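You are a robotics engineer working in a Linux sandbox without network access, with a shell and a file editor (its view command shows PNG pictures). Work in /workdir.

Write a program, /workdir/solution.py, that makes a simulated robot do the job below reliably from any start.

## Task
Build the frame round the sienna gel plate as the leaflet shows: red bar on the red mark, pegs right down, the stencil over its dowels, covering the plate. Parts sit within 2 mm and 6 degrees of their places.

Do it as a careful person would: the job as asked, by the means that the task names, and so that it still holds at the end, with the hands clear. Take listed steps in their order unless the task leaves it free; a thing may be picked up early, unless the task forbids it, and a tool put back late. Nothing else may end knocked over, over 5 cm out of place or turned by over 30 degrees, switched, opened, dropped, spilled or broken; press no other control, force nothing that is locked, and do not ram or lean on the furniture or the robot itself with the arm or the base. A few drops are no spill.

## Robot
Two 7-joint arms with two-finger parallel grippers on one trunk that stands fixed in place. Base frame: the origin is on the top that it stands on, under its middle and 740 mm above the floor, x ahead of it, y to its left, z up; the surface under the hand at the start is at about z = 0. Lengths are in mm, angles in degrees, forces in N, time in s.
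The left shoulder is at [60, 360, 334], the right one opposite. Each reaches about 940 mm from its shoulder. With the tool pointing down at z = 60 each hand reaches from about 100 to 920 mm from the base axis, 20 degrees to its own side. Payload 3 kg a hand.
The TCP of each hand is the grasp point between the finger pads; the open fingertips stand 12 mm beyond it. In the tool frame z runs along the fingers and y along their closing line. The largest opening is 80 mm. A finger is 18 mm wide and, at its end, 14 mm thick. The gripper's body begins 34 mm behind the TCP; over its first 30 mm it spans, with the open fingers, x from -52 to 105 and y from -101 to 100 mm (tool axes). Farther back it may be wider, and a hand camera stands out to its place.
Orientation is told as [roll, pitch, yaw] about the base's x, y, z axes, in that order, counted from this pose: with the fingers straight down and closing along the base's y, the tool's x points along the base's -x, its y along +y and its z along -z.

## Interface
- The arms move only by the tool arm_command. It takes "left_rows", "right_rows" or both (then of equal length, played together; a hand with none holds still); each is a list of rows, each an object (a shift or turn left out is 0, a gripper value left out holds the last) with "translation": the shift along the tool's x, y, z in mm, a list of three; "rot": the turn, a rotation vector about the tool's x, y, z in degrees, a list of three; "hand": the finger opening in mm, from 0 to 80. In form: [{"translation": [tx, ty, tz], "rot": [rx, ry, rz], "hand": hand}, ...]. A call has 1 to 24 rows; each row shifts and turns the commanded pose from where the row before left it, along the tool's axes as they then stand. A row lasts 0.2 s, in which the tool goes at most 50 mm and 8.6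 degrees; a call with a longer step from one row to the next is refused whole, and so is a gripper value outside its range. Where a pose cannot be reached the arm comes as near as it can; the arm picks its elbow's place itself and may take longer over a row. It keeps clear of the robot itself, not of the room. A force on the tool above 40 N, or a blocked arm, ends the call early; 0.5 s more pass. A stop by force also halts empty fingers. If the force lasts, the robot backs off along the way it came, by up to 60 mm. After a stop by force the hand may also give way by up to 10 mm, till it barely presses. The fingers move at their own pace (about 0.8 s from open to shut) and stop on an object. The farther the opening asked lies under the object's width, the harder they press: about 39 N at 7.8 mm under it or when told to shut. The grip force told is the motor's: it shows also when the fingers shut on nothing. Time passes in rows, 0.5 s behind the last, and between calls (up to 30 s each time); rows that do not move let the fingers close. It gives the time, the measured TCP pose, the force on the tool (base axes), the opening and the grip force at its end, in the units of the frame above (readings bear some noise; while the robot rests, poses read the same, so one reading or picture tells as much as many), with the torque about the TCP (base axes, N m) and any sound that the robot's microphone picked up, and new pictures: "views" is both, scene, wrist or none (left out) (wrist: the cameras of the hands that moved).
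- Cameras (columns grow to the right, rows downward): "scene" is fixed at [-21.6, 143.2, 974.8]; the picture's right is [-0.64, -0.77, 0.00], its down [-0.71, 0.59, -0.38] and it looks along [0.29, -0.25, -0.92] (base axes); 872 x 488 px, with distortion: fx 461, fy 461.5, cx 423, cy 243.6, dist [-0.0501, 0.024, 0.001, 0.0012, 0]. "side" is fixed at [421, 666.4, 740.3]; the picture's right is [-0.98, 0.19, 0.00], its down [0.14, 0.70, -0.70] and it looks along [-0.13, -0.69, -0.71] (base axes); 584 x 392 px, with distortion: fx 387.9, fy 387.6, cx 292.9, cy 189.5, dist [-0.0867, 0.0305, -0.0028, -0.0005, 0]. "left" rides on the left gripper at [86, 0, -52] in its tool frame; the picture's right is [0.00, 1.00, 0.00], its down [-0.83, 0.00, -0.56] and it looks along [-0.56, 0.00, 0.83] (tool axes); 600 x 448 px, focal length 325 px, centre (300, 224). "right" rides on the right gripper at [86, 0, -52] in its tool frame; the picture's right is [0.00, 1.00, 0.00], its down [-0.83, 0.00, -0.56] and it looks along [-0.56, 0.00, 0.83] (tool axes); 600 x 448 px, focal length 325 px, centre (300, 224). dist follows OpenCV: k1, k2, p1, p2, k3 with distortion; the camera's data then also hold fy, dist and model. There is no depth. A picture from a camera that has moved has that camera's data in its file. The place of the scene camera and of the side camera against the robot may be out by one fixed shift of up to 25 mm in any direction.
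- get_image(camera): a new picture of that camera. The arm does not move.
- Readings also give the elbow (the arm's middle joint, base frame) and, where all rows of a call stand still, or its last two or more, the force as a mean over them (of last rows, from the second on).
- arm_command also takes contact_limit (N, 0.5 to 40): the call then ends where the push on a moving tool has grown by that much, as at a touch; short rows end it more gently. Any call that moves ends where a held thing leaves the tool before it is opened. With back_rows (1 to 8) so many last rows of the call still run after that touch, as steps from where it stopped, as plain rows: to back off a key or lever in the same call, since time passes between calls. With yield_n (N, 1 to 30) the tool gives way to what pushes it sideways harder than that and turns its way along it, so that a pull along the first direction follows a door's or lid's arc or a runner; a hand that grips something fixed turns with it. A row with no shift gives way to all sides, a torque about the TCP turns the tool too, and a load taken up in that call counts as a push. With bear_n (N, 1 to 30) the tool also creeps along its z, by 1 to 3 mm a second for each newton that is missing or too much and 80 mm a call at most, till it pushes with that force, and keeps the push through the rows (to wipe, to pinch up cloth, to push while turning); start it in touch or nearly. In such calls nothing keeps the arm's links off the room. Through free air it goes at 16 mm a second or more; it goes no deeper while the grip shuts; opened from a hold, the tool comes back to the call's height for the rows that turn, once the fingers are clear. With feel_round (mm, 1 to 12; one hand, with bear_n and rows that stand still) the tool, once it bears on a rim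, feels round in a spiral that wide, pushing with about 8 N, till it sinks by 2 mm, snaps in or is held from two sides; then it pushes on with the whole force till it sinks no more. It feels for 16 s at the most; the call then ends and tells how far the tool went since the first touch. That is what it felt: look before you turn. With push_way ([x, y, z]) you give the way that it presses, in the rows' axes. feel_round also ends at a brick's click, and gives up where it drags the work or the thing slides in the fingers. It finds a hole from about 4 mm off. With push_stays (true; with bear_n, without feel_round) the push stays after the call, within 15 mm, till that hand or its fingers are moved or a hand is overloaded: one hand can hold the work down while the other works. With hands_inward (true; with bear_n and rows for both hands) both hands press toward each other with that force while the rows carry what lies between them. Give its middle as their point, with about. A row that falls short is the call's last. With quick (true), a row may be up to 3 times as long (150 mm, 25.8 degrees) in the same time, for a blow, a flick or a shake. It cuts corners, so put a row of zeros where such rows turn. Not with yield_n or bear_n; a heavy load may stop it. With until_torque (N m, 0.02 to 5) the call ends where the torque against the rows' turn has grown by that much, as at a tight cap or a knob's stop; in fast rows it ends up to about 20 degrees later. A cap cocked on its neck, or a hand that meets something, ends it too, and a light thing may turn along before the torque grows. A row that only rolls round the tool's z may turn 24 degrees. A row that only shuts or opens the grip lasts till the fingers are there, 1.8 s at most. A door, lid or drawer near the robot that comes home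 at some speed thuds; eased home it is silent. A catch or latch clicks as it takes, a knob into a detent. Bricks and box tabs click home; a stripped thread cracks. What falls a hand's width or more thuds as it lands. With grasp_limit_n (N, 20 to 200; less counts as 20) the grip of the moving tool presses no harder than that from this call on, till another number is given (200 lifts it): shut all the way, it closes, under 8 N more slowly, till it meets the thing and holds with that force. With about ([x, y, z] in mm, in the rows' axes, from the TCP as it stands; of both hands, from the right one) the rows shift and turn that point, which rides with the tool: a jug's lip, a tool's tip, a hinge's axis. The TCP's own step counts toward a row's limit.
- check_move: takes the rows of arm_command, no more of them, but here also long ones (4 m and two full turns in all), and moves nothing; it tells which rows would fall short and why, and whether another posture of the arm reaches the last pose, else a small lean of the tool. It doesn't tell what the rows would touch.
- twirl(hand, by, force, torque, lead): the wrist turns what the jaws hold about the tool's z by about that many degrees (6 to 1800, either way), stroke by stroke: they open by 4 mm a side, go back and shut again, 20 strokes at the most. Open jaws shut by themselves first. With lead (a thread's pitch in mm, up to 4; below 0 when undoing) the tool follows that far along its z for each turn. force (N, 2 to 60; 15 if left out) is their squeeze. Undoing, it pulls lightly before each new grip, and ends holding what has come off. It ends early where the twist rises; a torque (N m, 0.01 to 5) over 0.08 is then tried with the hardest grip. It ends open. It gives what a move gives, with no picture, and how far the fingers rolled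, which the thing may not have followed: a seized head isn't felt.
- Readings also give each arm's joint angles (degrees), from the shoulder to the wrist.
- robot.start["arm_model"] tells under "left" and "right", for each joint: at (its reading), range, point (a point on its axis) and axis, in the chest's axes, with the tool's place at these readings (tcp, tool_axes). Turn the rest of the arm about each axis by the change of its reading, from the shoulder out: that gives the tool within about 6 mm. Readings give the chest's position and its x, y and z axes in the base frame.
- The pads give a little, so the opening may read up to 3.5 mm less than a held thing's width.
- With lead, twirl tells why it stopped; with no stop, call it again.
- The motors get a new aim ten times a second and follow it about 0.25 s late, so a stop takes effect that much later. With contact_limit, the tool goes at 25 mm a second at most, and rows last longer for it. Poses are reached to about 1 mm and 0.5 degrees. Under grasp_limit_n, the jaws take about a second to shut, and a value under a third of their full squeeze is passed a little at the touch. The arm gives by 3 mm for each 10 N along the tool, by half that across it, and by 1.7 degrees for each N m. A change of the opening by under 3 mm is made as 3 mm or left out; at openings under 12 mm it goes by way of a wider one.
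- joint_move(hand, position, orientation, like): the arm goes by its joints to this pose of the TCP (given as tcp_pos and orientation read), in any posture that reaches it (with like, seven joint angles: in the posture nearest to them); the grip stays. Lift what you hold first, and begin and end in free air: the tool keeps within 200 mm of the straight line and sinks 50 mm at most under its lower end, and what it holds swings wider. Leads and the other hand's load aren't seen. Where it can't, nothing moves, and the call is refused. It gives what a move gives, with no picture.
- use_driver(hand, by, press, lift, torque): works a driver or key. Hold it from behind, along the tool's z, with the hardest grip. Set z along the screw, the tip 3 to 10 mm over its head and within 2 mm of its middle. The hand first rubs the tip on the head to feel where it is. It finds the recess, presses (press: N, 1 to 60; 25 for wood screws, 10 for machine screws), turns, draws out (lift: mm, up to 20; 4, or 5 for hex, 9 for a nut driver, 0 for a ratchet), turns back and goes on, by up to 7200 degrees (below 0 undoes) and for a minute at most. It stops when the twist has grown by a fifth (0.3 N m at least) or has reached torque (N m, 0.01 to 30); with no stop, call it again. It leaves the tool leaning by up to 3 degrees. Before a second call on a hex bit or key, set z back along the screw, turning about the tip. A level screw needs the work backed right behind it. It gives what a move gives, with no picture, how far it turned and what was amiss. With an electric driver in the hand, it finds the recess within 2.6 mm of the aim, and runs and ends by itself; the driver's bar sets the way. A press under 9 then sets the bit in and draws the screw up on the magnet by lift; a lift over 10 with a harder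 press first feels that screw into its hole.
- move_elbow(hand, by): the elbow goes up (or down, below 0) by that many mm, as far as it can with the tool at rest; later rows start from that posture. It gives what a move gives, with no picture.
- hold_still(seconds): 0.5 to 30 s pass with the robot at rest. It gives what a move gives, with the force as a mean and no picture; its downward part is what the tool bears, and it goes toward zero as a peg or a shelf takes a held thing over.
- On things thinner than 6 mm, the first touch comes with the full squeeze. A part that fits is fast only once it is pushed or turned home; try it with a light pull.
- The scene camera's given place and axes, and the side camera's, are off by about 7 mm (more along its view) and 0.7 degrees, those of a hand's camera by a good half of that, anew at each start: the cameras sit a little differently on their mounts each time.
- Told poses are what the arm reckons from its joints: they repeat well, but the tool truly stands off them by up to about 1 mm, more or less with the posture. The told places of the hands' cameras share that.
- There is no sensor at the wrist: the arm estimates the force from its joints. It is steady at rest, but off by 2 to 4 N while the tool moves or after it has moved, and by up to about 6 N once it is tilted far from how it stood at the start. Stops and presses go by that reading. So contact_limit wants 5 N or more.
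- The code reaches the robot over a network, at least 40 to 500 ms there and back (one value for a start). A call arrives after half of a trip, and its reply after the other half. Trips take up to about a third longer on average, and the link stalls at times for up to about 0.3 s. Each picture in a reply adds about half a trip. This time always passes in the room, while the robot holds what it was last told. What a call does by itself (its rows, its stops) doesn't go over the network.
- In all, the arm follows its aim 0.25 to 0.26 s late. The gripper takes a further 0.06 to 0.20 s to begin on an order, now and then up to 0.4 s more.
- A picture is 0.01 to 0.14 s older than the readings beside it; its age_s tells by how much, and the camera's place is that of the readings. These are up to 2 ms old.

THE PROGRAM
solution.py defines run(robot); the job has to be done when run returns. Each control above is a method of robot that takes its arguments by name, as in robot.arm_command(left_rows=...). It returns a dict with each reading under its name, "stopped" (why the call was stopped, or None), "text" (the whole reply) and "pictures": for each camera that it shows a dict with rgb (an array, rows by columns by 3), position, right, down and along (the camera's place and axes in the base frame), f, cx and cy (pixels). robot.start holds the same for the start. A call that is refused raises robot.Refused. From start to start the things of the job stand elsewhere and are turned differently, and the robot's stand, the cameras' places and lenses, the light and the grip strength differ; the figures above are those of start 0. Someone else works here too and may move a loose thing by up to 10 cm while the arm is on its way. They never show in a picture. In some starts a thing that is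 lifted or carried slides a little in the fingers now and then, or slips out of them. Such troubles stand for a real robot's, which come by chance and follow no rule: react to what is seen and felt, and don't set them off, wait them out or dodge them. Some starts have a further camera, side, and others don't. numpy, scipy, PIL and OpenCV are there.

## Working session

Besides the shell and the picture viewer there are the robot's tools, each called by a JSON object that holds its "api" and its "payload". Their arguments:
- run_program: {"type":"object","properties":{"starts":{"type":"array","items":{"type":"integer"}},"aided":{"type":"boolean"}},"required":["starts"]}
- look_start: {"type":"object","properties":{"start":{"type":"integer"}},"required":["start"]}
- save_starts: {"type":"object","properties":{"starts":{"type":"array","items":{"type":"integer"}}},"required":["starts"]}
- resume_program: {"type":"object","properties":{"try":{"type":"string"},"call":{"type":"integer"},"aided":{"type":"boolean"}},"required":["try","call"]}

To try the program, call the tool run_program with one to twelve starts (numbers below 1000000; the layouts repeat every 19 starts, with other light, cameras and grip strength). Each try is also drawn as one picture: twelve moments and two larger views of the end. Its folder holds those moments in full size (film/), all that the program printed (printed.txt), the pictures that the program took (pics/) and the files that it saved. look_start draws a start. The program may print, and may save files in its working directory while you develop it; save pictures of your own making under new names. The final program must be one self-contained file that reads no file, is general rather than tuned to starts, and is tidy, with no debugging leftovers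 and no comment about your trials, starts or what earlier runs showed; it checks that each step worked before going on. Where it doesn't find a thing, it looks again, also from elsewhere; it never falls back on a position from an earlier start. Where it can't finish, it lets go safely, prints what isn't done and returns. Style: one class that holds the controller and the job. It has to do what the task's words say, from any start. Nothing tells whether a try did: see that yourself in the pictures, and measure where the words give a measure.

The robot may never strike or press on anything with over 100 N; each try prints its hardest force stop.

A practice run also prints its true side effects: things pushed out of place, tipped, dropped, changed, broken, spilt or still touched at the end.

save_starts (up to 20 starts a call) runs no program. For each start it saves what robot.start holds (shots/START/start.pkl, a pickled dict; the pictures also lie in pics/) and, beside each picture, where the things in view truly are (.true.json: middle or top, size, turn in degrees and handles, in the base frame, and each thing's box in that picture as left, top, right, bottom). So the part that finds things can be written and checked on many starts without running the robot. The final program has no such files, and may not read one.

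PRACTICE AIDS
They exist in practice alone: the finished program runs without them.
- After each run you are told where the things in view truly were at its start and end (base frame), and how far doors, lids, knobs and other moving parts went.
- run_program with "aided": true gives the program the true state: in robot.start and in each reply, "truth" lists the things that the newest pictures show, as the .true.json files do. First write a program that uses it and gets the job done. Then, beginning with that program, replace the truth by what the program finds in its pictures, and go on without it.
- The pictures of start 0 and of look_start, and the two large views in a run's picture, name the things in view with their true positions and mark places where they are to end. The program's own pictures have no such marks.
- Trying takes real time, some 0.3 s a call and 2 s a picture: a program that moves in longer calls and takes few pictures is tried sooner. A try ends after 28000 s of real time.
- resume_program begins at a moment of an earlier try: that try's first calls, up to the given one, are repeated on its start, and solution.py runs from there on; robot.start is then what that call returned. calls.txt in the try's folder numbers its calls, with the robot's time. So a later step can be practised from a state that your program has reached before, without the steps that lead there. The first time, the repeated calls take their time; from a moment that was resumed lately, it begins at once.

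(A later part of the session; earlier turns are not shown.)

```bash
cd /workdir; cat src/f_job.py
```

```text
    # ------------------------------------------------------------------ taking and handing over

    def look_again(self, hand, part, spread):
        """Fits the part anew in the hand's last picture. Gives the motion from its old pose to the new one."""
        model, view, before = KINDS[part.kind], self.view(hand), part.pose
        guesses = [before, *(nudged(before, shift) for shift in product((-spread, spread), (-spread, spread), (0,)))]
        fits = [self.fit_loose(model, guess, view, 7) for guess in guesses + part.rivals]
        best = max(fits, key=lambda fit: fit[1] - min(0.1, 0.01 * distance(before, fit[0])))
        pose, quality = self.refit_widely(model, *best, view)
        if quality < (0.3 if model.rods else 0.5):
            self.forget(part)
            self.mistaken.append(part)
            raise self.lost(part.kind, before, 'is not where it was seen')
        part.pose, part.rivals = pose, []
        shift, turn = gap(before, pose)
        if norm(shift) > 8 or pose[:3, 2] @ before[:3, 2] < 0.94:
            raise RuntimeError(f'the {part.kind} rests otherwise than it seemed')
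        if model.rods:
            turn = UP * wrapped(heading(pose[:3, 2]) - heading(before[:3, 2])) * (abs(pose[2, 2]) < 0.8)
        return nudged(before, shift, turn) @ inv(before)

    def take(self, part, plan):
        """Grips the part and lifts it. It looks on the way down, and again before the fingers shut."""
        hand, grip = plan.hand, plan.grip
        self.travel(hand, raised(grip, 65), opening=max(50, plan.width + plan.spare), look=True)
        grip = self.look_again(hand, part, 3) @ grip
        self.move(hand, [raised(grip, 30)], 15, opening=plan.width + plan.spare)
        self.move(hand, [raised(grip, 6)], 4, contact_limit=10)
        self.move(hand, [grip], 2, contact_limit=10, look=True)
        shown = self.visible(self.view(hand), placed(part.pose, KINDS[part.kind].points), self.fixed_things())
        if shown.mean() > 0.55 and norm(gap(grip, self.look_again(hand, part, 2) @ grip)[0]) > 4:
            raise RuntimeError(f'the {part.kind} is not between the fingers')
        self.forget(part)
        self.grasp(hand, part.kind, part.pose, plan.width)
        self.rise(hand, 20, 5)

    def grasp(self, hand, name, pose, width):
        """Shuts the fingers on the part at this pose."""
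        held = self.as_held(name, pose, self.tool(hand))
        self.set_fingers(hand, 0)
        if not 4 < self.opening(hand) < width + 6:
            raise self.lost(name, pose, 'is not between the shut fingers')
        self.load = SimpleNamespace(hand=hand, kind=name, pose=held)

    def release(self, hand, spare=8):
        """Opens the fingers a little, makes sure that they are free, and draws them up."""
        self.load = None
        for _ in range(3):
            self.set_fingers(hand, min(80, self.opening(hand) + spare))
            if self.state[f'{hand}_grip_force'] < 5:
                break
        self.rise(hand, 30, 7)

    def fit_held_rod(self, view):
        """Tries how far a rod may have slid and swung in the fingers; a small slide counts as likelier."""
        model, held, doubt = CLOSE_UPS[self.load.kind], self.load.pose, (0.6, 0.6, 1.5, 2, 2, 1)

        def merit(fit):
            slide, swing = gap(frame(), inv(view.tool) @ fit[0] @ inv(held))
            return fit[1] - min(0.25, 0.03 * norm(slide) + 0.008 * norm(swing))
        guesses = [view.tool @ frame(x, 0, z, pitch=pitch) @ held
                   for x, z, pitch in product((0, -4, 4), (0, 3, 6, -3), range(-12, 13, 4))]
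        return max((self.fit(model, guess, [view], doubt, reach=6, fewest=12) for guess in guesses), key=merit)

    def fit_held_bar(self, view):
        """Does the same for a bar or the stencil: first near where it was gripped, then farther off."""
        model, held, doubt, fits = KINDS[self.load.kind], self.load.pose, (1.5, 1, 2, 0.5, 1, 1), []
        near = [(0, 0, 0), (0, 3, 0), (0, 6, 0), (4, 0, 0), (-4, 0, 0), (0, 1, 5), (0, 1, -5), (0, 1, 11), (0, 1, -11)]
        for slides in (near, product((0, 5, -5, 10, -10), (-10, -5, 0, 4), (0,))):
            fits += [self.fit(model, view.tool @ frame(x, 0, z, pitch=pitch) @ held, [view], doubt, reach=6)
                     for x, z, pitch in slides]
            best = max(fits, key=lambda fit: fit[1] - min(0.15, 0.035 * distance(view.tool @ held, fit[0])))
            if best[1] > 0.45:
                break
        return best

    def fit_load(self, view):
        """Finds out how the load lies in the fingers. Gives its model and its pose."""
        model = KINDS[self.load.kind]
        pose, quality = self.fit_held_rod(view) if model.rods else self.fit_held_bar(view)
        if quality < 0.25 or self.opening(view.hand) < 4:
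            raise RuntimeError(f'the {self.load.kind} is not seen in the fingers')
        self.load.pose = inv(view.tool) @ pose
        return model, pose

    def set_down(self, spot):
        """Lowers the load onto a free spot and lets go."""
        hand, name = self.load.hand, self.load.kind
        put = spot @ inv(self.load.pose)
        self.travel(hand, raised(put, 14))
        self.play(hand, self.rows(self.tool(hand), [raised(put, -1)], 1.2, 2), contact_limit=7)
        self.release(hand)
        self.parts.append(SimpleNamespace(kind=name, pose=spot, merit=0.5, rivals=[]))

    def hand_over(self, part, plan, second):
        """Takes the part and holds it out aslant. The other hand takes it with the second grip, told in its axes."""
        self.take(part, plan)
        giver, taker = plan.hand, self.other(plan.hand)
        self.travel(giver, plan.put, look=True)
        model, pose = self.fit_load(self.view(giver))
        grip = pose @ second
        self.travel(taker, grip @ frame(z=-110), opening=40)
        self.move(taker, [grip @ frame(z=-50)], 20, look=True)
        covers = [(finger_shape(self.opening(giver))[0], self.tool(giver))]
        seen, quality = self.fit(model, pose, [self.view(taker)], (2, 2, 0.7, 1, 1, 1), covers)
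        if quality < 0.25:
            raise RuntimeError(f'the {part.kind} is not seen in the other hand')
        grip = nudged(grip, seen[:3, 3] - pose[:3, 3])
        self.move(taker, [grip @ frame(z=-22)], 10)
        self.move(taker, [grip], 3, contact_limit=10)
        self.grasp(taker, part.kind, seen, model.width)
        self.set_fingers(giver, 40)
        back = self.tool(giver) @ frame(z=-55)
        self.move(giver, [back, tool_pose((back[0, 3], 200 * HANDS[giver], 240), self.wrist_yaw(giver, back)[0])], 20)
        self.park(giver)
        if self.wound_up(taker):
            self.rise(taker, 50)
            self.go_by_joints(taker, self.tool(taker))

    def stand_up(self, part, slot):
        """Takes a lying rod by one end, for the other hand to take it lengthwise. Gives whether there was a way."""
        model, seat, meetings = KINDS[part.kind], self.base @ slot.pose, {}
        for giver, side in HANDS.items():
            can_finish = self.strain(self.other(giver), tool_pose(seat[:3, 3] + 25 * UP)) < 3
            twists = (0, 20, -20) if can_finish else ()
            meetings[giver] = [frame(435, 0, 125, pitch=45, yaw=twist - 90 * side) for twist in twists]
        for end in [part.pose] + [part.pose @ frame(roll=180)] * (part.kind == 'dowel'):
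            ahead = unit(end[:3, 2])
            across = unit(np.cross(UP, ahead))
            part.pose = end.copy()
            part.pose[:3, :2] = np.c_[np.cross(across, ahead), across]
            plan = self.plan(part, self.grips(part, for_hand_over=True), meetings)
            if plan:
                self.hand_over(part, plan, self.grip_at(frame(), model.tips + 2, 180))
                puts = [seat @ frame(yaw=yaw) @ inv(self.load.pose) for yaw in range(0, 360, 15)]
                easiest = np.argmin([self.strain(self.load.hand, put) for put in puts])
                self.load.pose = self.load.pose @ frame(yaw=-15 * easiest)
                return True
        return False

    def roll_over(self, part):
        """Rolls a bar by a quarter turn, from hand to hand, and lays it down. Gives whether there was a way."""
        roll = self.roll_of(part.pose)
        turn = 90 * np.sign(roll)
        meetings = {giver: [frame(430, 0, 150, roll - turn / 2, 0, 180 * (turn * side < 0))]
                    for giver, side in HANDS.items()}
        plan = self.plan(part, self.grips(part, for_hand_over=True), meetings)
        if plan:
            first = frame(roll=roll) @ inv(self.as_held(part.kind, part.pose, plan.grip))
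            self.hand_over(part, plan, frame(roll=turn - roll) @ frame(yaw=180) @ first)
            self.put_aside()
        return bool(plan)

    def lay_out(self, part, slot):
        """Moves a part to a free spot where it may be easier to take. Gives whether there was a way."""
        spots = [spot for spot in self.free_spots(part) if distance(spot, part.pose) > 40
                 and (slot.kind != 'stencil' or self.handy(spot, self.base @ slot.pose))]
        plan = self.plan(part, self.grips(part), dict.fromkeys(HANDS, spots))
        if plan:
            self.take(part, plan)
            self.set_down(spots[plan.goal])
        return bool(plan)

    def shove(self, part):
        """Pushes a lying rod out of a corner where no grip gets at it. Gives whether there was a way."""
        options = sorted(product(HANDS, self.lanes(part)), key=lambda option: self.strain(option[0], option[1][0]))
        for hand, (start, end) in options[:10]:
            if self.reaches(hand, [start, end]):
                self.travel(hand, raised(start, 65), opening=80, look=True)
                self.look_again(hand, part, 3)
                self.forget(part)
                self.last_seen[part.kind] = end[:3, 3]
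                self.set_fingers(hand, 0)
                self.move(hand, [raised(start, 20)], 15)
                self.play(hand, self.rows(self.tool(hand), [start, end], 4, 2), contact_limit=10)
                self.rise(hand, 40)
                return True
        return False

    def pick(self, part, slot):
        """Takes a part that is the right way up with a grip that serves to put it in. Gives whether there was a way."""
        turns = range(0, 360, 15 if KINDS[part.kind].rods else 360 if part.kind == 'stencil' else 180)
        goals = [self.base @ slot.pose @ frame(yaw=turn) for turn in turns]
        plan = self.plan(part, self.grips(part), dict.fromkeys(HANDS, goals))
        if plan:
            self.take(part, plan)
            self.load.pose = self.load.pose @ frame(yaw=-turns[plan.goal])
        return bool(plan)

    # ------------------------------------------------------------------ putting parts in

    def aim(self, slot, lift, aside=0):
        """Holds the load above its place and measures both in one picture. Gives the pose of the place."""
        hand = self.load.hand
        self.travel(hand, self.base @ slot.pose @ frame(0, aside, lift + 8) @ inv(self.load.pose))
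        for _ in range(3):
            hover = self.base @ slot.pose @ frame(0, aside, lift)
            self.move(hand, [hover @ inv(self.load.pose)], 5, 2, look=True)
            view = self.view(hand)
            load = self.fit_load(view)
            self.track_base(view, [load])
            shift, turn = gap(load[1], self.base @ slot.pose @ frame(0, aside, lift))
            if norm(shift) < 3 and norm(turn) < 2.5:
                return self.seat(slot, view, [load])
            self.rise(hand, 6)
        raise RuntimeError(f'the {slot.kind} does not stay put in the fingers')

    def seat(self, slot, view, covers=()):
        """Where the part belongs. Pegs, dowels and stencil go by the bar under them, which has a little play."""
        if slot.kind.endswith('bar'):
            return self.base @ slot.pose
        bar = self.slots[2 if slot.pose[0, 3] > 0 else 3]
        model, play = KINDS[bar.kind], (0.5, 0.5, 0.02, 0.02, 0.02, 0.2)
        covers = [*covers, *(thing for thing in self.work() if thing[0] is not model)]
        pose, quality = self.fit(model, self.base @ bar.pose, [view], play, covers, 3)
        if quality < 0.35:
            raise RuntimeError(f'the {bar.kind} is not seen in its place')
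        return pose @ inv(bar.pose) @ slot.pose

    def roll_in(self, slot, seat, steps):
        """Leads a bar through (along, outward, lift, roll) steps, rolled about its outer lower edge."""
        outward = np.sign(slot.pose[:3, 1] @ slot.pose[:3, 3])
        edge = np.array([0, 10 * outward, KINDS[slot.kind].boxes[:, 2].min()])
        hand, hold = self.load.hand, frame(*-edge) @ inv(self.load.pose)
        way = [seat @ frame(*(edge + [along, outward * out, lift]), -outward * roll) @ hold
               for along, out, lift, roll in steps]
        self.move(hand, way[:1], 4, 2)
        if self.play(hand, self.rows(self.tool(hand), way[1:], 0.7, 0.7)):
            self.play(hand, self.rows(self.tool(hand), way[-2:], 0.7, 0.7))

    def put_side_bar(self, slot):
        """Dips one edge into the pocket, lets the pocket's ends and wall guide it, and lays it flat."""
        self.roll_in(slot, self.aim(slot, 16), [
            (-1.8, -1.5, 6, 5), (-1.8, -1.5, -0.5, 5), (2, -1.5, -0.5, 5), (-1.5, -1.5, -0.5, 5), (0, -1.5, -0.5, 5),
            (0, 1.8, -0.5, 5), (0, 1.5, -1.5, 0), (0, 0, -2, 0)])
        self.release(self.load.hand, 4.5)

    def put_cross_bar(self, slot):
        """Lays the bar in the side bars' notches, a little off lengthwise, and nudges it home."""
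        hand = self.load.hand
        end = -HANDS[hand] * np.sign((self.base @ slot.pose)[1, 0])
        seat = self.aim(slot, 24)
        self.roll_in(slot, seat, [(6 * end, out, lift, roll) for out, lift, roll in (
            (-1.5, 19, 5), (-1.5, 13, 5), (1.8, 13, 5), (1.5, 12, 0), (0, 11, 0), (0, 7.5, 0))])
        self.release(hand, 9)
        self.nudge(hand, slot, seat, end, 0.7)

    def nudge_poses(self, slot, seat, end):
        """The poses in which the shut fingers just touch this end of the seated bar."""
        return [self.grip_at(seat, 4, yaw, slide=(KINDS[slot.kind].points[:, 0].max() + 9) * end) for yaw in (0, 180)]

    def nudge(self, hand, slot, seat, end, beyond):
        """Pushes a bar lengthwise from this end, to a little beyond its place, so that it drops in."""
        push = min(self.nudge_poses(slot, seat, end), key=lambda pose: self.strain(hand, pose))
        back = seat[:3, 0] * end
        self.travel(hand, nudged(push, 11 * back + 26 * UP), opening=0)
        self.move(hand, [nudged(push, 11 * back)], 4, contact_limit=10)
        self.play(hand, self.rows(self.tool(hand), [nudged(push, -beyond * back)], 1, 1))
        self.move(hand, [nudged(push, 4 * back), nudged(push, 4 * back + 35 * UP)], 6)

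    def push_down(self, hand, goal, entry, firmness):
        """Pushes the tool down to the goal step by step, giving way sideways. Gives how far it is short.

        It pushes gently while it is still entry mm or more above the goal, then with up to firmness N."""
        self.play(hand, [{}] * 2)
        idle, before = self.force(hand), np.inf
        for _ in range(45):
            shift, push = gap(self.tool(hand), goal)[0], self.force(hand) - idle
            short = -shift[2]
            bottomed = short < 1 and before - short < 0.4 and push[2] > 6
            if short < -1.2 or bottomed or push[2] > (min(firmness, 17) if short > entry else firmness):
                break
            step = np.r_[np.clip(0.35 * shift[:2] + 0.06 * push[:2], -0.6, 0.6), -2.0] @ self.tool(hand)[:3, :3]
            before = short
            self.play(hand, [{'translation': (step / 2).tolist()}] * 2 + [{}] * 2)
        self.play(hand, self.rows(self.tool(hand), [raised(self.tool(hand), max(0, push[2] - 3) * 0.3)], 2, 1))
        return short

    def put_straight_in(self, slot, depth, firmness, aside=0):
        """Lowers a peg, a dowel or the stencil by depth mm into its place, feeling round where it catches."""
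        hand = self.load.hand
        goal = self.aim(slot, depth + 7, aside) @ inv(self.load.pose)
        self.move(hand, [raised(goal, depth + 6)], 4, 1)
        self.move(hand, [raised(goal, depth + 2)], 1.5, 1)
        for attempt in range(3):
            if attempt:
                down = -UP @ self.tool(hand)[:3, :3]
                self.play(hand, [{}] * 3, bear_n=12, feel_round=2 + attempt, push_way=down.tolist())
                self.rise(hand, 2)
                if short > depth - 4 > -gap(self.tool(hand), goal)[0][2] - 3:
                    goal[:2, 3] = self.tool(hand)[:2, 3]
            short = self.push_down(hand, goal, depth - 2.5, firmness)
            if short < 1.2:
                break
        if short > depth - 4:
            self.rise(hand, 20, 4)
            raise RuntimeError(f'the {slot.kind} does not go in')
        self.release(hand, 11)

    def stand_over(self, slot, lift, opening):
        """Brings a hand over a place. Gives that hand, and its pose with the fingertips on the seated part."""
        top, seat = KINDS[slot.kind].points[:, 2].max(), self.base @ slot.pose
        hand, goal = self.easiest([self.grip_at(frame(*seat[:3, 3]), top, yaw) for yaw in range(0, 360, 30)])
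        self.travel(hand, raised(goal, lift), opening=opening)
        return hand, goal

    def press(self, slot, proud):
        """Presses a part that stands proud of its place down with the shut fingertips."""
        hand, goal = self.stand_over(slot, proud + 25, 0)
        if self.play(hand, self.rows(self.tool(hand), [raised(goal, proud + 3)], 3, 2), contact_limit=8):
            self.rise(hand, 3)
        self.push_down(hand, goal, np.inf, 33)
        self.rise(hand, 30)
        return hand

    def straighten(self, slot, lean):
        """Squeezes a rod that leans this way in its hole upright between the flat pads."""
        model = KINDS[slot.kind]
        upright = frame(*(self.base @ slot.pose)[:3, 3], yaw=heading(lean) + 90)
        hand, grip = self.easiest([self.grip_at(upright, model.tips + 2, yaw) for yaw in (0, 180)])
        self.travel(hand, raised(grip, 30), opening=model.width + 14)
        self.move(hand, [grip], 4, contact_limit=10)
        self.set_fingers(hand, 0)
        self.release(hand, 14)
        return hand

    def measure(self, hand, slot):
        """Looks at a place from the hand over it, and from high above.

        Gives the pose of the part there and how far its corners are out along its own axes, or None."""
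        model, views = KINDS[slot.kind], []
        self.rise(hand, 35, 20, opening=80, look=True)
        for view in (self.view(hand), self.look_down(hand, self.base[0, 3] + 15, self.base[1, 3], 250)):
            self.track_base(view, [(model, self.base @ slot.pose)])
            views.append((view, self.base))
        for view, base in views:
            view.camera, view.tool = (self.base @ inv(base) @ pose for pose in (view.camera, view.tool))
        seat = self.base @ slot.pose
        doubt = (0.7, 0.7, 3, 2, 2, 1) if model.rods else (3, 2, 3, 3, 2, 1)
        guesses = [seat @ frame(z=lift) for lift in (0, 3, 8, 14)]
        guesses += [seat @ frame(0, y, 4, roll) for y in (-2, 2) for roll in (24, -24) if slot.kind.endswith('bar')]
        pose, quality = self.best_fit(model, guesses, [view for view, _ in views], doubt, self.work(), reach=6)
        return (pose, placed(inv(seat) @ pose, model.solids[0]) - model.solids[0]) if quality > 0.35 else None

    def confirm(self, slot, hand=None):
        """Makes sure that the part in this place sits right down, and touches it up if need be.

        hand is the one that has just let go of it."""
        is_bar, is_rod = slot.kind.endswith('bar'), bool(KINDS[slot.kind].rods)
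        limits = [1.8] * 4 if is_bar else [1.6 if hand and is_rod else 2.3, 2.3, 2.3, 2.3]
        hand = hand or self.stand_over(slot, 30, 80)[0]
        for attempt, limit in enumerate(limits):
            found = self.measure(hand, slot)
            if found is None:
                slot.filled = False
                raise self.lost(slot.kind, self.base @ slot.pose, 'is not seen in its place')
            pose, errors = found
            along, across, proud = errors.mean(0)
            slot.done = proud < 1.2 and np.abs(errors).max() < limit
            if slot.done:
                return
            if is_bar and attempt < 3 and np.abs(errors[:, 1]).max() < 3 and abs(along) < 10 and proud < 10:
                end, seat = np.sign(along), self.base @ slot.pose
                hand = self.easiest(self.nudge_poses(slot, seat, end))[0]
                self.nudge(hand, slot, seat, end, 0.7 + 0.7 * attempt)
            elif is_rod and proud < 1.2 and 2 < np.degrees(norm(pose[:2, 2])) < 14:
                hand = self.straighten(slot, pose[:3, 2])
            elif not is_bar and max(abs(along), abs(across)) < 3:
                hand = self.press(slot, errors[:, 2].max())
            else:
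                slot.filled = False
                self.parts.append(SimpleNamespace(kind=slot.kind, pose=pose, merit=0.5, rivals=[]))
                break
        raise RuntimeError(f'the {slot.kind} does not sit right down')

    # ------------------------------------------------------------------ the job

    def fetch(self, slot, moves=3):
        """Gets a part for this place into a hand, the right way up. One that lies on the base is taken first."""
        if self.missing(slot.kind):
            self.survey([slot.kind], self.last_seen.get(slot.kind))
        if not self.loose(slot.kind):
            self.survey([slot.kind], self.last_seen.get(slot.kind), doubtful=True)
        if not self.loose(slot.kind):
            self.mistaken = []
            raise RuntimeError(f'no {slot.kind} is found')

        def rank(part):
            place = placed(inv(self.base), part.pose[:3, 3])
            return (np.abs(place[:2]) > (105, 130)).any(), part.pose[2, 2] < 0.8, norm(place - slot.pose[:3, 3])
        parts = sorted(self.loose(slot.kind), key=rank)
        for part in parts:
            upright, lying = part.pose[2, 2] > 0.8, KINDS[part.kind].rods and abs(part.pose[2, 2]) < 0.8
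            if upright and self.pick(part, slot) or lying and self.stand_up(part, slot):
                return
            rolled = part.kind.endswith('bar') and self.roll_of(part.pose)
            if moves and (rolled and self.roll_over(part) or self.lay_out(part, slot) or lying and self.shove(part)):
                return self.fetch(slot, moves - 1)
        self.mistaken += parts
        self.parts = [part for part in self.parts if part.kind != slot.kind]
        raise RuntimeError(f'no hand can take the {slot.kind}')

    def install(self, slot):
        """Does one step of the leaflet: fetches the part, puts it in and checks it."""
        if self.base_lost:
            self.find_base()
        if slot.filled:
            return self.confirm(slot)
        self.fetch(slot)
        hand = self.load.hand
        if slot.kind == 'side bar':
            self.put_side_bar(slot)
        elif slot.kind == 'peg':
            self.put_straight_in(slot, 23.6, 28)
        elif slot.kind == 'dowel':
            self.put_straight_in(slot, 16, 32)
        elif slot.kind == 'stencil':
            self.put_straight_in(slot, 20, 15, aside=28)
        else:
            self.put_cross_bar(slot)
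        slot.filled = True
        self.confirm(slot, hand)

    def put_aside(self):
        """Sets the load down on a free spot or, failing that, on whatever lies under it."""
        hand = self.load.hand
        try:
            self.rise(hand, 25, 5)
            upright = tool_pose(self.tool(hand)[:3, 3], self.wrist_yaw(hand, self.tool(hand))[0])
            part = SimpleNamespace(kind=self.load.kind, pose=upright @ self.load.pose)
            spots = sorted(self.free_spots(part), key=lambda spot: self.strain(hand, spot @ inv(self.load.pose)))
            if spots:
                self.set_down(spots[0])
        except RuntimeError as trouble:
            print(f'Setting down: {trouble}')
        if self.load:
            tool = self.tool(hand)
            self.last_seen[self.load.kind] = tool[:3, 3]
            self.play(hand, self.rows(tool, [raised(tool, 20 - tool[2, 3])], 2, 2), contact_limit=7)
            self.release(hand)

    def recover(self):
        """Puts down what is still held and draws both hands up."""
        if self.load:
            self.last_seen[self.load.kind] = self.tool(self.load.hand)[:3, 3]
            if self.opening(self.load.hand) > 4:
                self.put_aside()
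        self.load = None
        for hand in HANDS:
            if self.tool(hand)[2, 3] < 150:
                self.release(hand)

    def persist(self, title, tries, step, *arguments):
        """Tries a step till it works, clearing up after each failure. Gives whether it worked."""
        for attempt in range(tries + 1):
            try:
                if attempt:
                    self.recover()
                if attempt < tries:
                    step(*arguments)
                    return True
            except (RuntimeError, self.robot.Refused) as trouble:
                print(f'{title}: {trouble}')
        return False

    def prepare(self):
        """Finds the base, calibrates both hand cameras on it and looks for the parts."""
        self.find_base()
        for hand in HANDS:
            self.calibrate(self.other(hand))
        self.survey(list(KINDS))

    def build(self):
        """Does the steps in their order, as far as they work, and takes the hands away."""
        if self.persist('Looking round', 3, self.prepare):
            for slot in self.slots:
                self.tried = []
                if not self.persist(f'Fitting a {slot.kind}', 12, self.install, slot):
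                    break
        for hand in HANDS:
            self.persist('Clearing the hands', 2, self.park, hand)
        left = [slot.kind for slot in self.slots if not slot.done]
        print(f'Not done: {", ".join(left)}.' if left else 'The frame is built.')
```

```bash
cd /workdir; cat src/c_fit.py src/d_find.py
```

```text
    # ------------------------------------------------------------------ fitting models to pictures

    def view(self, hand):
        """The hand's picture from the last reply, with the place of its calibrated camera."""
        picture = self.state['pictures'][hand]
        return SimpleNamespace(
            hand=hand, tool=self.tool(hand), camera=self.tool(hand) @ self.mounts[hand], opening=self.opening(hand),
            focal=picture['f'], centre=np.array([picture['cx'], picture['cy']]) - 0.5,
            image=cv2.GaussianBlur(picture['rgb'].astype(np.float32), (0, 0), 0.7))

    @staticmethod
    def project(view, points):
        """Pixels of the points, and the points in the camera's axes."""
        local = placed(inv(view.camera), points)
        return local[..., :2] / np.maximum(local[..., 2:], 1) * view.focal + view.centre, local

    @staticmethod
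    def sample(image, pixels):
        pixels = pixels.astype(np.float32)
        return cv2.remap(image, pixels[..., 0], pixels[..., 1], cv2.INTER_LINEAR, borderMode=cv2.BORDER_REPLICATE)

    @staticmethod
    def hidden(points, eye, model, pose):
        """Which of the points the model at this pose hides from the eye."""
        start = placed(inv(pose), points)
        ray = placed(inv(pose), eye) - start + 1e-7
        cuts = (model.boxes + [0.03, -0.03] - start[:, None, :, None]) / ray[:, None, :, None]
        enter, leave = cuts.min(3).max(2), cuts.max(3).min(2)
        result = ((enter < leave) & (leave > 0) & (enter < 1)).any(1)
        for radius, z0, z1 in model.rods:
            square = (ray[:, :2] ** 2).sum(1)
            middle = -(start[:, :2] * ray[:, :2]).sum(1) / square
            miss = ((start[:, :2] + middle[:, None] * ray[:, :2]) ** 2).sum(1)
            half = np.sqrt(np.maximum((radius - 0.05) ** 2 - miss, 0) / square)
            cuts = ([z0 + 0.03, z1 - 0.03] - start[:, 2:]) / ray[:, 2:]
            enter, leave = np.maximum(middle - half, cuts.min(1)), np.minimum(middle + half, cuts.max(1))
            result |= (enter < leave) & (leave > 0) & (enter < 1)
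        return result

    def visible(self, view, points, covers):
        """Which of the points lie in the picture, hidden by none of the (model, pose) covers."""
        pixels, local = self.project(view, points)
        seen = (local[:, 2] > 20) & (pixels > 3).all(1) & (pixels < np.array(view.image.shape[1::-1]) - 4).all(1)
        for model, pose in covers:
            seen[seen] = ~self.hidden(points[seen], view.camera[:3, 3], model, pose)
        return seen

    def find_edges(self, model, pose, view, covers, reach):
        """Looks for the picture's edge within reach pixels of each visible edge point of the model.

        Gives for each point the offset to that edge, its contrast, how the offset changes with the
        pose, and whether the point lies on an edge that runs along the model's length."""
        points, tangents = [model.points], [model.tangents]
        eye = placed(inv(pose), view.camera[:3, 3])
        for radius, z0, z1 in model.rods:
            if norm(eye[:2]) > radius:
                for side in (1, -1):
                    angle = np.radians(heading(eye)) + side * np.arccos(radius / norm(eye[:2]))
                    heights = np.arange(z0 + 1, z1 - 0.5, 1.5)
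                    points.append([(radius * np.cos(angle), radius * np.sin(angle), z) for z in heights])
                    tangents.append(np.tile(UP, (len(heights), 1)))
        points, tangents = placed(pose, np.vstack(points)), np.vstack(tangents)
        seen = self.visible(view, points, [(model, pose), *covers])
        points, tangents = points[seen], tangents[seen]
        if not seen.any():
            return np.empty((0, 9))
        pixels, local = self.project(view, points)
        along = unit(self.project(view, points + 0.1 * tangents @ pose[:3, :3].T)[0] - pixels)
        across = along[:, ::-1] * [1, -1]
        offsets = np.arange(-reach - 1.5, reach + 1.6, 0.5)
        line = pixels[:, None] + offsets[:, None] * across[:, None]
        profile = np.mean([self.sample(view.image, line + step * along[:, None]) for step in (-1.2, 0, 1.2)], 0)
        contrast = norm(profile[:, 4:] - profile[:, :-4], axis=2)
        before, here, after, offsets = contrast[:, :-2], contrast[:, 1:-1], contrast[:, 2:], offsets[3:-3]
        merit = ((here >= before) & (here > after)) * np.minimum(here, 40) * np.exp(-(offsets / reach) ** 2)
        best = np.arange(len(points)), merit.argmax(1)
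        bend = np.minimum(before[best] - 2 * here[best] + after[best], -1e-6)
        offset = offsets[best[1]] + np.clip((before[best] - after[best]) / bend / 4, -0.5, 0.5)
        slope = np.c_[across, -(across * local[:, :2]).sum(1) / local[:, 2]] * view.focal / local[:, 2:]
        slope = slope @ view.camera[:3, :3].T
        lengthwise = np.abs(tangents[:, 2 if model.rods else 0]) > 0.999
        return np.c_[offset, here[best] * (merit[best] > 0), slope,
                     np.radians(np.cross(points - pose[:3, 3], slope)), lengthwise]

    def fit(self, model, guess, views, doubt, covers=(), reach=8, fingers=True, fewest=20):
        """Moves the model from the guess onto the edges in the views.

        doubt is how far the guess may be out: in mm along, and degrees about, the model's axes.
        Gives the pose and its quality: the share of the model's edges that were found, or 0 where
        fewer than fewest points on them are in view."""
        axes = np.kron(np.eye(2), guess[:3, :3])
        trust = axes @ np.diag(np.array(doubt, float) ** -2) @ axes.T
        covers = [[*covers, self.fingers(view)] if fingers else covers for view in views]
        pose = guess
        for reach in [reach, *(r for r in (10, 7, 5, 3, 2, 1.5) if r < reach), 1.5]:
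            edges = np.vstack([self.find_edges(model, pose, *seen, reach) for seen in zip(views, covers)])
            if len(edges) < fewest:
                return guess, 0.0
            offset, contrast, slope, step = edges[:, 0], edges[:, 1], edges[:, 2:8], np.zeros(6)
            for width in reach * np.array([0.6, 0.6, 0.3, 0.3, 0.3]):
                weight = np.clip(contrast / 20 - 0.15, 0, 1) / (1 + ((offset - slope @ step) / width) ** 2) ** 2
                weighted = slope.T * weight * min(1, 3 / reach) ** 2
                pull = weighted @ offset + trust @ np.hstack(gap(pose, guess))
                step = np.linalg.solve(weighted @ slope + trust, pull)
            pose = nudged(pose, step[:3], step[3:])
        found = np.clip(contrast / 6 - 0.5, 0, 1) * np.exp(-((offset - slope @ step) / 0.9) ** 2)
        groups = [found[edges[:, 8] == lengthwise] for lengthwise in (0, 1)]
        return pose, float(np.average([group.sum() / (len(group) + 2) for group in groups],
                                      weights=[min(len(group), 25) for group in groups]))

    def best_fit(self, model, guesses, *details, **options):
        """The best of the fits that begin at these guesses."""
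        return max((self.fit(model, guess, *details, **options) for guess in guesses),
                   key=lambda fit: fit[1], default=(None, 0.0))

    def calibrate_on_fingers(self, view, twist=0.001):
        """Corrects the camera's place on the hand so that the fingers stand where they are seen.

        twist is how far, in degrees, its turn may be out. Gives the quality of the fit."""
        edges = finger_shape(view.opening)[1]
        shifts = np.array(list(product(np.arange(-12, 12.1, 0.8), repeat=3)))
        shifts += placed(inv(view.tool), view.camera[:3, 3]) - CAMERA_PLACE
        light = np.log(view.image.mean(2) + 8)
        outer, inner = (self.sample(light, self.project(view, placed(view.tool, points + shifts[:, None]))[0])
                        for points in (edges.points + np.sign(edges.points) * [0, step, 0] for step in (0.6, -0.6)))
        shift = shifts[np.clip(outer - inner, -0.4, 0.4).mean(1).argmax()]
        tool, quality = self.fit(edges, view.tool @ frame(*shift), [view], (2, 2, 2, twist, 0.001, twist),
                                 reach=3, fingers=False)
        if quality > 0.5:
            view.camera = view.tool @ inv(tool) @ view.camera
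            self.mounts[view.hand] = inv(view.tool) @ view.camera
        return quality

    # ------------------------------------------------------------------ finding things

    def likeness(self, view, model):
        """For each pixel, from 0 to 1, how well it has the model's colour."""
        red, green, blue = np.log(view.image + 4).transpose(2, 0, 1)
        around = np.log(cv2.medianBlur(view.image[..., 2].astype(np.uint8), 61) + 4.0)
        if model.colour[2, 1] < 0:
            around = np.maximum(around, np.median(blue))
        cast = self.casts[view.hand]
        tint = np.dstack([red - green - cast[0], blue - green - cast[1], blue - around])
        excess = (tint - np.clip(tint, *model.colour.T)) / [0.05, 0.06, 0.12]
        return np.exp(-(excess ** 2).sum(2)).astype(np.float32)

    def patches(self, view, likeness, length, width, height):
        """Level patches of this size, at this height, that stand out in the likeness: (match, pose)."""
        layers = np.dstack([likeness, np.log(view.image + 8)])
        cell, eye, along = (2.0 if length > 50 else 1.0), view.camera[:3, 3], view.camera[:3, 2]
        middle = eye + along * (height - eye[2]) / along[2]
        count = int(2.2 * norm(middle - eye) / cell)
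        lens = np.array([[view.focal, 0, view.centre[0]], [0, view.focal, view.centre[1]], [0, 0, 1]])
        inner, rim, outer = (tuple(int((size + margin) / cell) // 2 * 2 + 1 for size in (length, width))
                             for margin in (0, 4, 24))
        found = []
        for yaw in np.arange(0, 180, 400 / length) if length > width else [0]:
            plane = frame(*middle, yaw=yaw) @ frame(-count * cell / 2, -count * cell / 2)
            mapping = lens @ (inv(view.camera) @ plane)[:3, [0, 1, 3]] @ np.diag([cell, cell, 1])
            flat = cv2.warpPerspective(layers, mapping, (count, count), flags=cv2.WARP_INVERSE_MAP | cv2.INTER_LINEAR,
                                       borderMode=cv2.BORDER_REPLICATE)
            inside, near, far = (cv2.boxFilter(flat[..., 0], -1, box, normalize=False) for box in (inner, rim, outer))
            match = inside / (np.prod(inner) + far - near)
            across_x, across_y = (cv2.transform(np.abs(cv2.Sobel(flat, -1, *way)), np.array([[0, 1, 1, 1]]))
                                  for way in ((1, 0), (0, 1)))
            edge = cv2.blur((across_y - across_x) / (across_y + across_x + 0.6), (inner[0], 1))
            score = match * (1 + np.roll(edge, inner[1] // 2, 0) + np.roll(edge, -(inner[1] // 2), 0))
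            for row, column in np.argwhere((score == cv2.dilate(score, np.ones((9, 9)))) & (match > 0.3)):
                found.append((score[row, column], match[row, column], plane, column * cell, row * cell))
        best = []
        for _, match, plane, *place in sorted(found, key=lambda peak: -peak[0])[:200]:
            pose = plane @ frame(*place)
            if len(best) < 7 and all(norm(pose[:2, 3] - other[:2, 3]) > max(10, length / 5) for _, other in best):
                best.append((float(match), pose))
        return best

    @staticmethod
    def fingers(view):
        return finger_shape(view.opening)[0], view.tool

    @staticmethod
    def relief(things, margin=0):
        """A map of the heights of these (model, pose) things, each widened by margin mm."""
        heights = np.zeros((1800 // CELL, 900 // CELL), np.float32)
        solids = [placed(pose, corners) for model, pose in things for corners in model.solids]
        for corners in sorted(solids, key=lambda corners: corners[:, 2].max()):
            outline = cv2.convexHull(np.round((corners[:, :2] + [0, 900]) / CELL).astype(np.int32))
            cv2.fillConvexPoly(heights, outline, float(corners[:, 2].max()))
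        return cv2.dilate(heights, np.ones((2 * margin // CELL + 1,) * 2))

    @staticmethod
    def height_at(heights, points):
        cells = np.round((points[..., :2] + [0, 900]) / CELL).astype(int)
        return heights[np.clip(cells[..., 1], 0, len(heights) - 1), np.clip(cells[..., 0], 0, heights.shape[1] - 1)]

    def seated(self, slots):
        """Those parts of these slots that are in place, as (model, pose)."""
        return [(KINDS[slot.kind], self.base @ slot.pose) for slot in slots if slot.done]

    def work(self):
        """The base and what has been built on it, as (model, pose)."""
        return [(BASE, self.base), *self.seated(self.slots)]

    def fixed_things(self):
        """The board with its racks and the work, as (model, pose)."""
        return [(BOARD, self.base), (FITTINGS, self.base), *self.work()]

    def rests(self, view, patch, height, floors):
        """The patch slid along its line of sight to each level where a thing of this height can stand."""
        eye, found = view.camera[:3, 3], []
        ray = (patch[:3, 3] - eye) / (patch[2, 3] - eye[2])
        for floor in np.unique(np.round(floors)):
            spot = eye + ray * (floor + height - eye[2])
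            under = spot + np.array(list(product((-3, 3), (-3, 3), (0,))))
            if any((np.abs(self.height_at(heights, under) - floor) < 1).any() for heights in floors):
                found.append(nudged(patch, spot - height * UP - patch[:3, 3]))
        return found

    def find(self, view, name):
        """What in the view may be a part of this kind, the surest first."""
        model, fixed = KINDS[name], self.fixed_things()
        floors = [self.relief([(BOARD, self.base), *things]) for things in ([], self.work())]
        solid = cv2.erode(floors[1], np.ones((3, 3)))
        if name in self.last_seen:
            others = fixed + [(KINDS[part.kind], part.pose) for part in self.parts if part.kind != name]
            floors += [self.relief(others, margin) for margin in ((0,) if model.rods else (10, 50))]
        likeness, found = self.likeness(view, model), []
        for corners in [placed(pose, corners) for other, pose in fixed if other is model for corners in model.solids]:
            cv2.fillConvexPoly(likeness, cv2.convexHull(self.project(view, corners)[0].astype(np.int32)), 0)
        if name == 'dowel':
            rim, local = self.project(view, placed(self.base, TRAY_RIM))
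            if local[:, 2].min() > 50:
                cv2.polylines(likeness, [rim.astype(np.int32)], True, 0, int(7 * view.focal / local[:, 2].mean()))
        for size, stances in model.stances:
            for match, patch in self.patches(view, likeness, *size[:2], size[2] + 12):
                for guess in [rest @ stance for rest in self.rests(view, patch, size[2], floors) for stance in stances]:
                    pose, quality = self.fit_loose(model, guess, view)
                    if name in self.last_seen and quality * match > 0.16:
                        pose, quality = self.refit_widely(model, pose, quality, view)
                    points = placed(pose, model.points)
                    shown = self.visible(view, points, [self.fingers(view)]).mean()
                    sunk = (points[:, 2] < self.height_at(solid, points) - 5).mean()
                    merit = quality * match * shown * (sunk < 0.08) * (1 if pose[2, 2] > 0.9 else 0.8)
                    found.append(SimpleNamespace(kind=name, pose=pose, merit=merit))
        return sorted(found, key=lambda part: -part.merit)

    def fit_loose(self, model, guess, view, reach=4):
        """Fits a part that rests as guessed. A long one may lean on something, if that fits clearly better."""
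        covers, upright = self.fixed_things(), np.abs(guess[2, :3]) > 0.9
        resting = np.r_[np.where(upright, 0.3, 3), np.where(upright, 3, 0.2)]
        if model.rods:
            return self.fit(model, guess, [view], resting, covers, reach)
        guesses = [guess @ frame(y=y) for y in (-3, 3)]
        level, leaning = (self.best_fit(model, guesses, [view], doubt, covers, reach + 1)
                          for doubt in (resting, (4, 3, 3, 3 if model is KINDS['stencil'] else 0.2, 3, 3)))
        return leaning if leaning[1] > level[1] + 0.1 else level

    def refit_widely(self, model, pose, quality, view):
        """Gives a middling fit of a long part a second chance: it may lie farther along, or tipped on an edge."""
        if model.rods or not 0.3 < quality < 0.66:
            return pose, quality
        slid = [pose @ frame(x) for x in (-24, -16, -8, 8, 16, 24)]
        tipped = [raised(pose, 5) @ frame(x, roll=roll) for x in (-8, 0, 8) for roll in (18, -18)]
        fits = [self.best_fit(model, guesses, [view], doubt, self.fixed_things(), 6)
                for guesses, doubt in ((slid, (3, 3, 0.5, 0.2, 0.5, 3)), (tipped, (4, 3, 3, 3, 3, 3)))]
        better = [fit for fit, least in zip(fits, (0.5, 0.7)) if fit[1] > least]
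        return max([(pose, quality), *better], key=lambda fit: fit[1])

    def look_down(self, hand, x, y, height=340):
        """Takes a picture straight down from this place."""
        self.use(hand)
        self.travel(hand, tool_pose((x, y, height), 0, CAMERA_LEAN) @ frame(*-CAMERA_PLACE), opening=80, look=True)
        return self.view(hand)

    def assembly(self):
        """One model of the base with the bars that are in place."""
        pieces = [(BASE, frame()), *((KINDS[slot.kind], slot.pose) for slot in self.slots[:4] if slot.done)]
        solids = [placed(pose, corners) for model, pose in pieces for corners in model.solids]
        return SimpleNamespace(points=np.vstack([placed(pose, model.points) for model, pose in pieces]),
                               tangents=np.vstack([model.tangents @ pose[:3, :3].T for model, pose in pieces]),
                               boxes=np.array([np.c_[corners.min(0), corners.max(0)] for corners in solids]), rods=())

    def track_base(self, view, covers=()):
        """Follows the base, which shifts a little with its board under the work."""
        pose, quality = self.fit(self.assembly(), self.base, [view], (3, 3, 1.5, 0.2, 0.2, 0.6),
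                                 [*self.seated(self.slots[4:]), *covers])
        self.base_lost = quality < 0.4
        if self.base_lost:
            raise RuntimeError('the base is not seen where it was')
        self.base = frame(*pose[:3, 3], yaw=heading(pose[:3, 0]))

    def find_base(self):
        """Finds the base by its red mark, or by the red bar once that covers the mark."""
        length, width, _ = (KINDS['red bar'] if self.slots[2].done else BASE).stances[0][0]
        for hand, x, y in (('right', 330, -40), ('right', 330, -300), ('left', 330, 240), ('left', 380, 0)):
            view = self.look_down(hand, x, y)
            self.calibrate_on_fingers(view)
            patches = self.patches(view, self.likeness(view, BASE), length, width, 24 + 16 * self.slots[2].done)
            guesses = [frame(*patch[:2, 3], 12, yaw=heading(patch[:3, 0])) @ stance
                       for _, patch in patches for stance in BASE.stances[0][1]]
            pose, quality = self.best_fit(self.assembly(), guesses, [view], (5, 5, 3, 0.5, 0.5, 2), reach=10)
            if quality > 0.5:
                self.base, self.base_lost = frame(*pose[:3, 3], yaw=heading(pose[:3, 0])), False
                return
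        raise RuntimeError('the base is not found')

    def calibrate(self, hand):
        """Sets the camera's place by the fingers, and its lean and colour cast by the level wooden base."""
        for height in (290, 260, 320):
            view = self.look_down(hand, self.base[0, 3] + 10, self.base[1, 3], height)
            self.calibrate_on_fingers(view)
            pose, quality = self.fit(self.assembly(), self.base, [view], (5, 5, 5, 1, 1, 1))
            view.camera = nudged(view.camera, turn=np.degrees(np.cross(pose[:3, 2], UP)))
            if quality > 0.5 and self.calibrate_on_fingers(view, 0.5) > 0.5:
                self.track_base(view)
                wood = placed(self.base, list(product((-92, -84, 90), range(-70, 71, 10), (0,))))
                colours = self.sample(view.image, self.project(view, wood[None])[0])[0]
                red, green, blue = np.log(np.median(colours, 0) + 4)
                self.casts[hand] = red - green, blue - green
                return view
        raise RuntimeError(f'the {hand} camera cannot be calibrated')

    def loose(self, name):
        """The known parts of this kind that are not in place yet."""
        return [part for part in self.parts if part.kind == name]

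    def forget(self, part):
        self.parts = [other for other in self.parts if other is not part]

    def lost(self, name, pose, how):
        """The failure that a part is gone from this pose, where the search for it will begin."""
        self.last_seen[name] = pose[:3, 3]
        return RuntimeError(f'the {name} {how}')

    def missing(self, name):
        """How many parts of this kind are still to be found."""
        return sum(slot.kind == name and not slot.done for slot in self.slots) - len(self.loose(name))

    def note_parts(self, view, names, doubtful):
        """Adds what the view shows of these kinds to the list of loose parts, and keeps the surest.

        With doubtful, a weaker likeness is enough."""
        for name in names:
            model = KINDS[name]
            seats = [(slot.done, self.base @ slot.pose) for slot in self.slots if slot.kind == name]
            if all(done for done, _ in seats):
                continue
            taken = [seat for done, seat in seats if done]
            found = [part for part in self.find(view, name) if part.merit > 0.15]
            least = (0.25 if model.rods else 0.36) * (0.7 if doubtful else 1)
            for part, wrong in product(found, self.mistaken):
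                part.merit *= 0.75 if wrong.kind == name and self.clash(model, part.pose, wrong.pose) else 1
            kept = []
            for part in sorted(found + self.loose(name), key=lambda part: -part.merit):
                others = taken + [other.pose for other in kept]
                if part.merit > least and not any(self.clash(model, part.pose, o) for o in others):
                    kept.append(part)
                    part.rivals = [rival.pose for rival in found if norm(rival.pose[:3, 3] - part.pose[:3, 3]) < 30]
            self.parts = [part for part in self.parts if part.kind != name] + kept[:sum(not done for done, _ in seats)]

    @staticmethod
    def clash(model, pose, other):
        """Whether two parts of one kind would be in each other's place."""
        offset = np.abs(placed(inv(other), pose[:3, 3]))
        return norm(pose[:2, 3] - other[:2, 3]) < 22 if model.rods else offset[0] < 150 and norm(offset[1:]) < 17

    def survey(self, names, near=None, doubtful=False):
        """Looks down from one place after another till no part of these kinds is missing."""
        places = self.base[:3, 3] + [
            (25, -280, 315), (25, 280, 315), (10, 0, 315), (-85, 220, 255), (-85, -230, 255),
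            (60, 400, 315), (60, -400, 315), (-80, 0, 255), (80, 170, 235), (80, -170, 235)]
        if near is not None:
            first = np.clip(near + 300 * UP, places.min(0), [*places.max(0)[:2], 280])
            places = [first, *sorted(places, key=lambda place: norm(place - first))]
        for x, y, height in places:
            if not any(self.missing(name) for name in names):
                break
            hand = 'left' if y > self.base[1, 3] / 2 else 'right'
            if self.reaches(hand, [tool_pose((x, y, height), 0, CAMERA_LEAN) @ frame(*-CAMERA_PLACE)]):
                self.note_parts(self.look_down(hand, x, y, height), names, doubtful)
```

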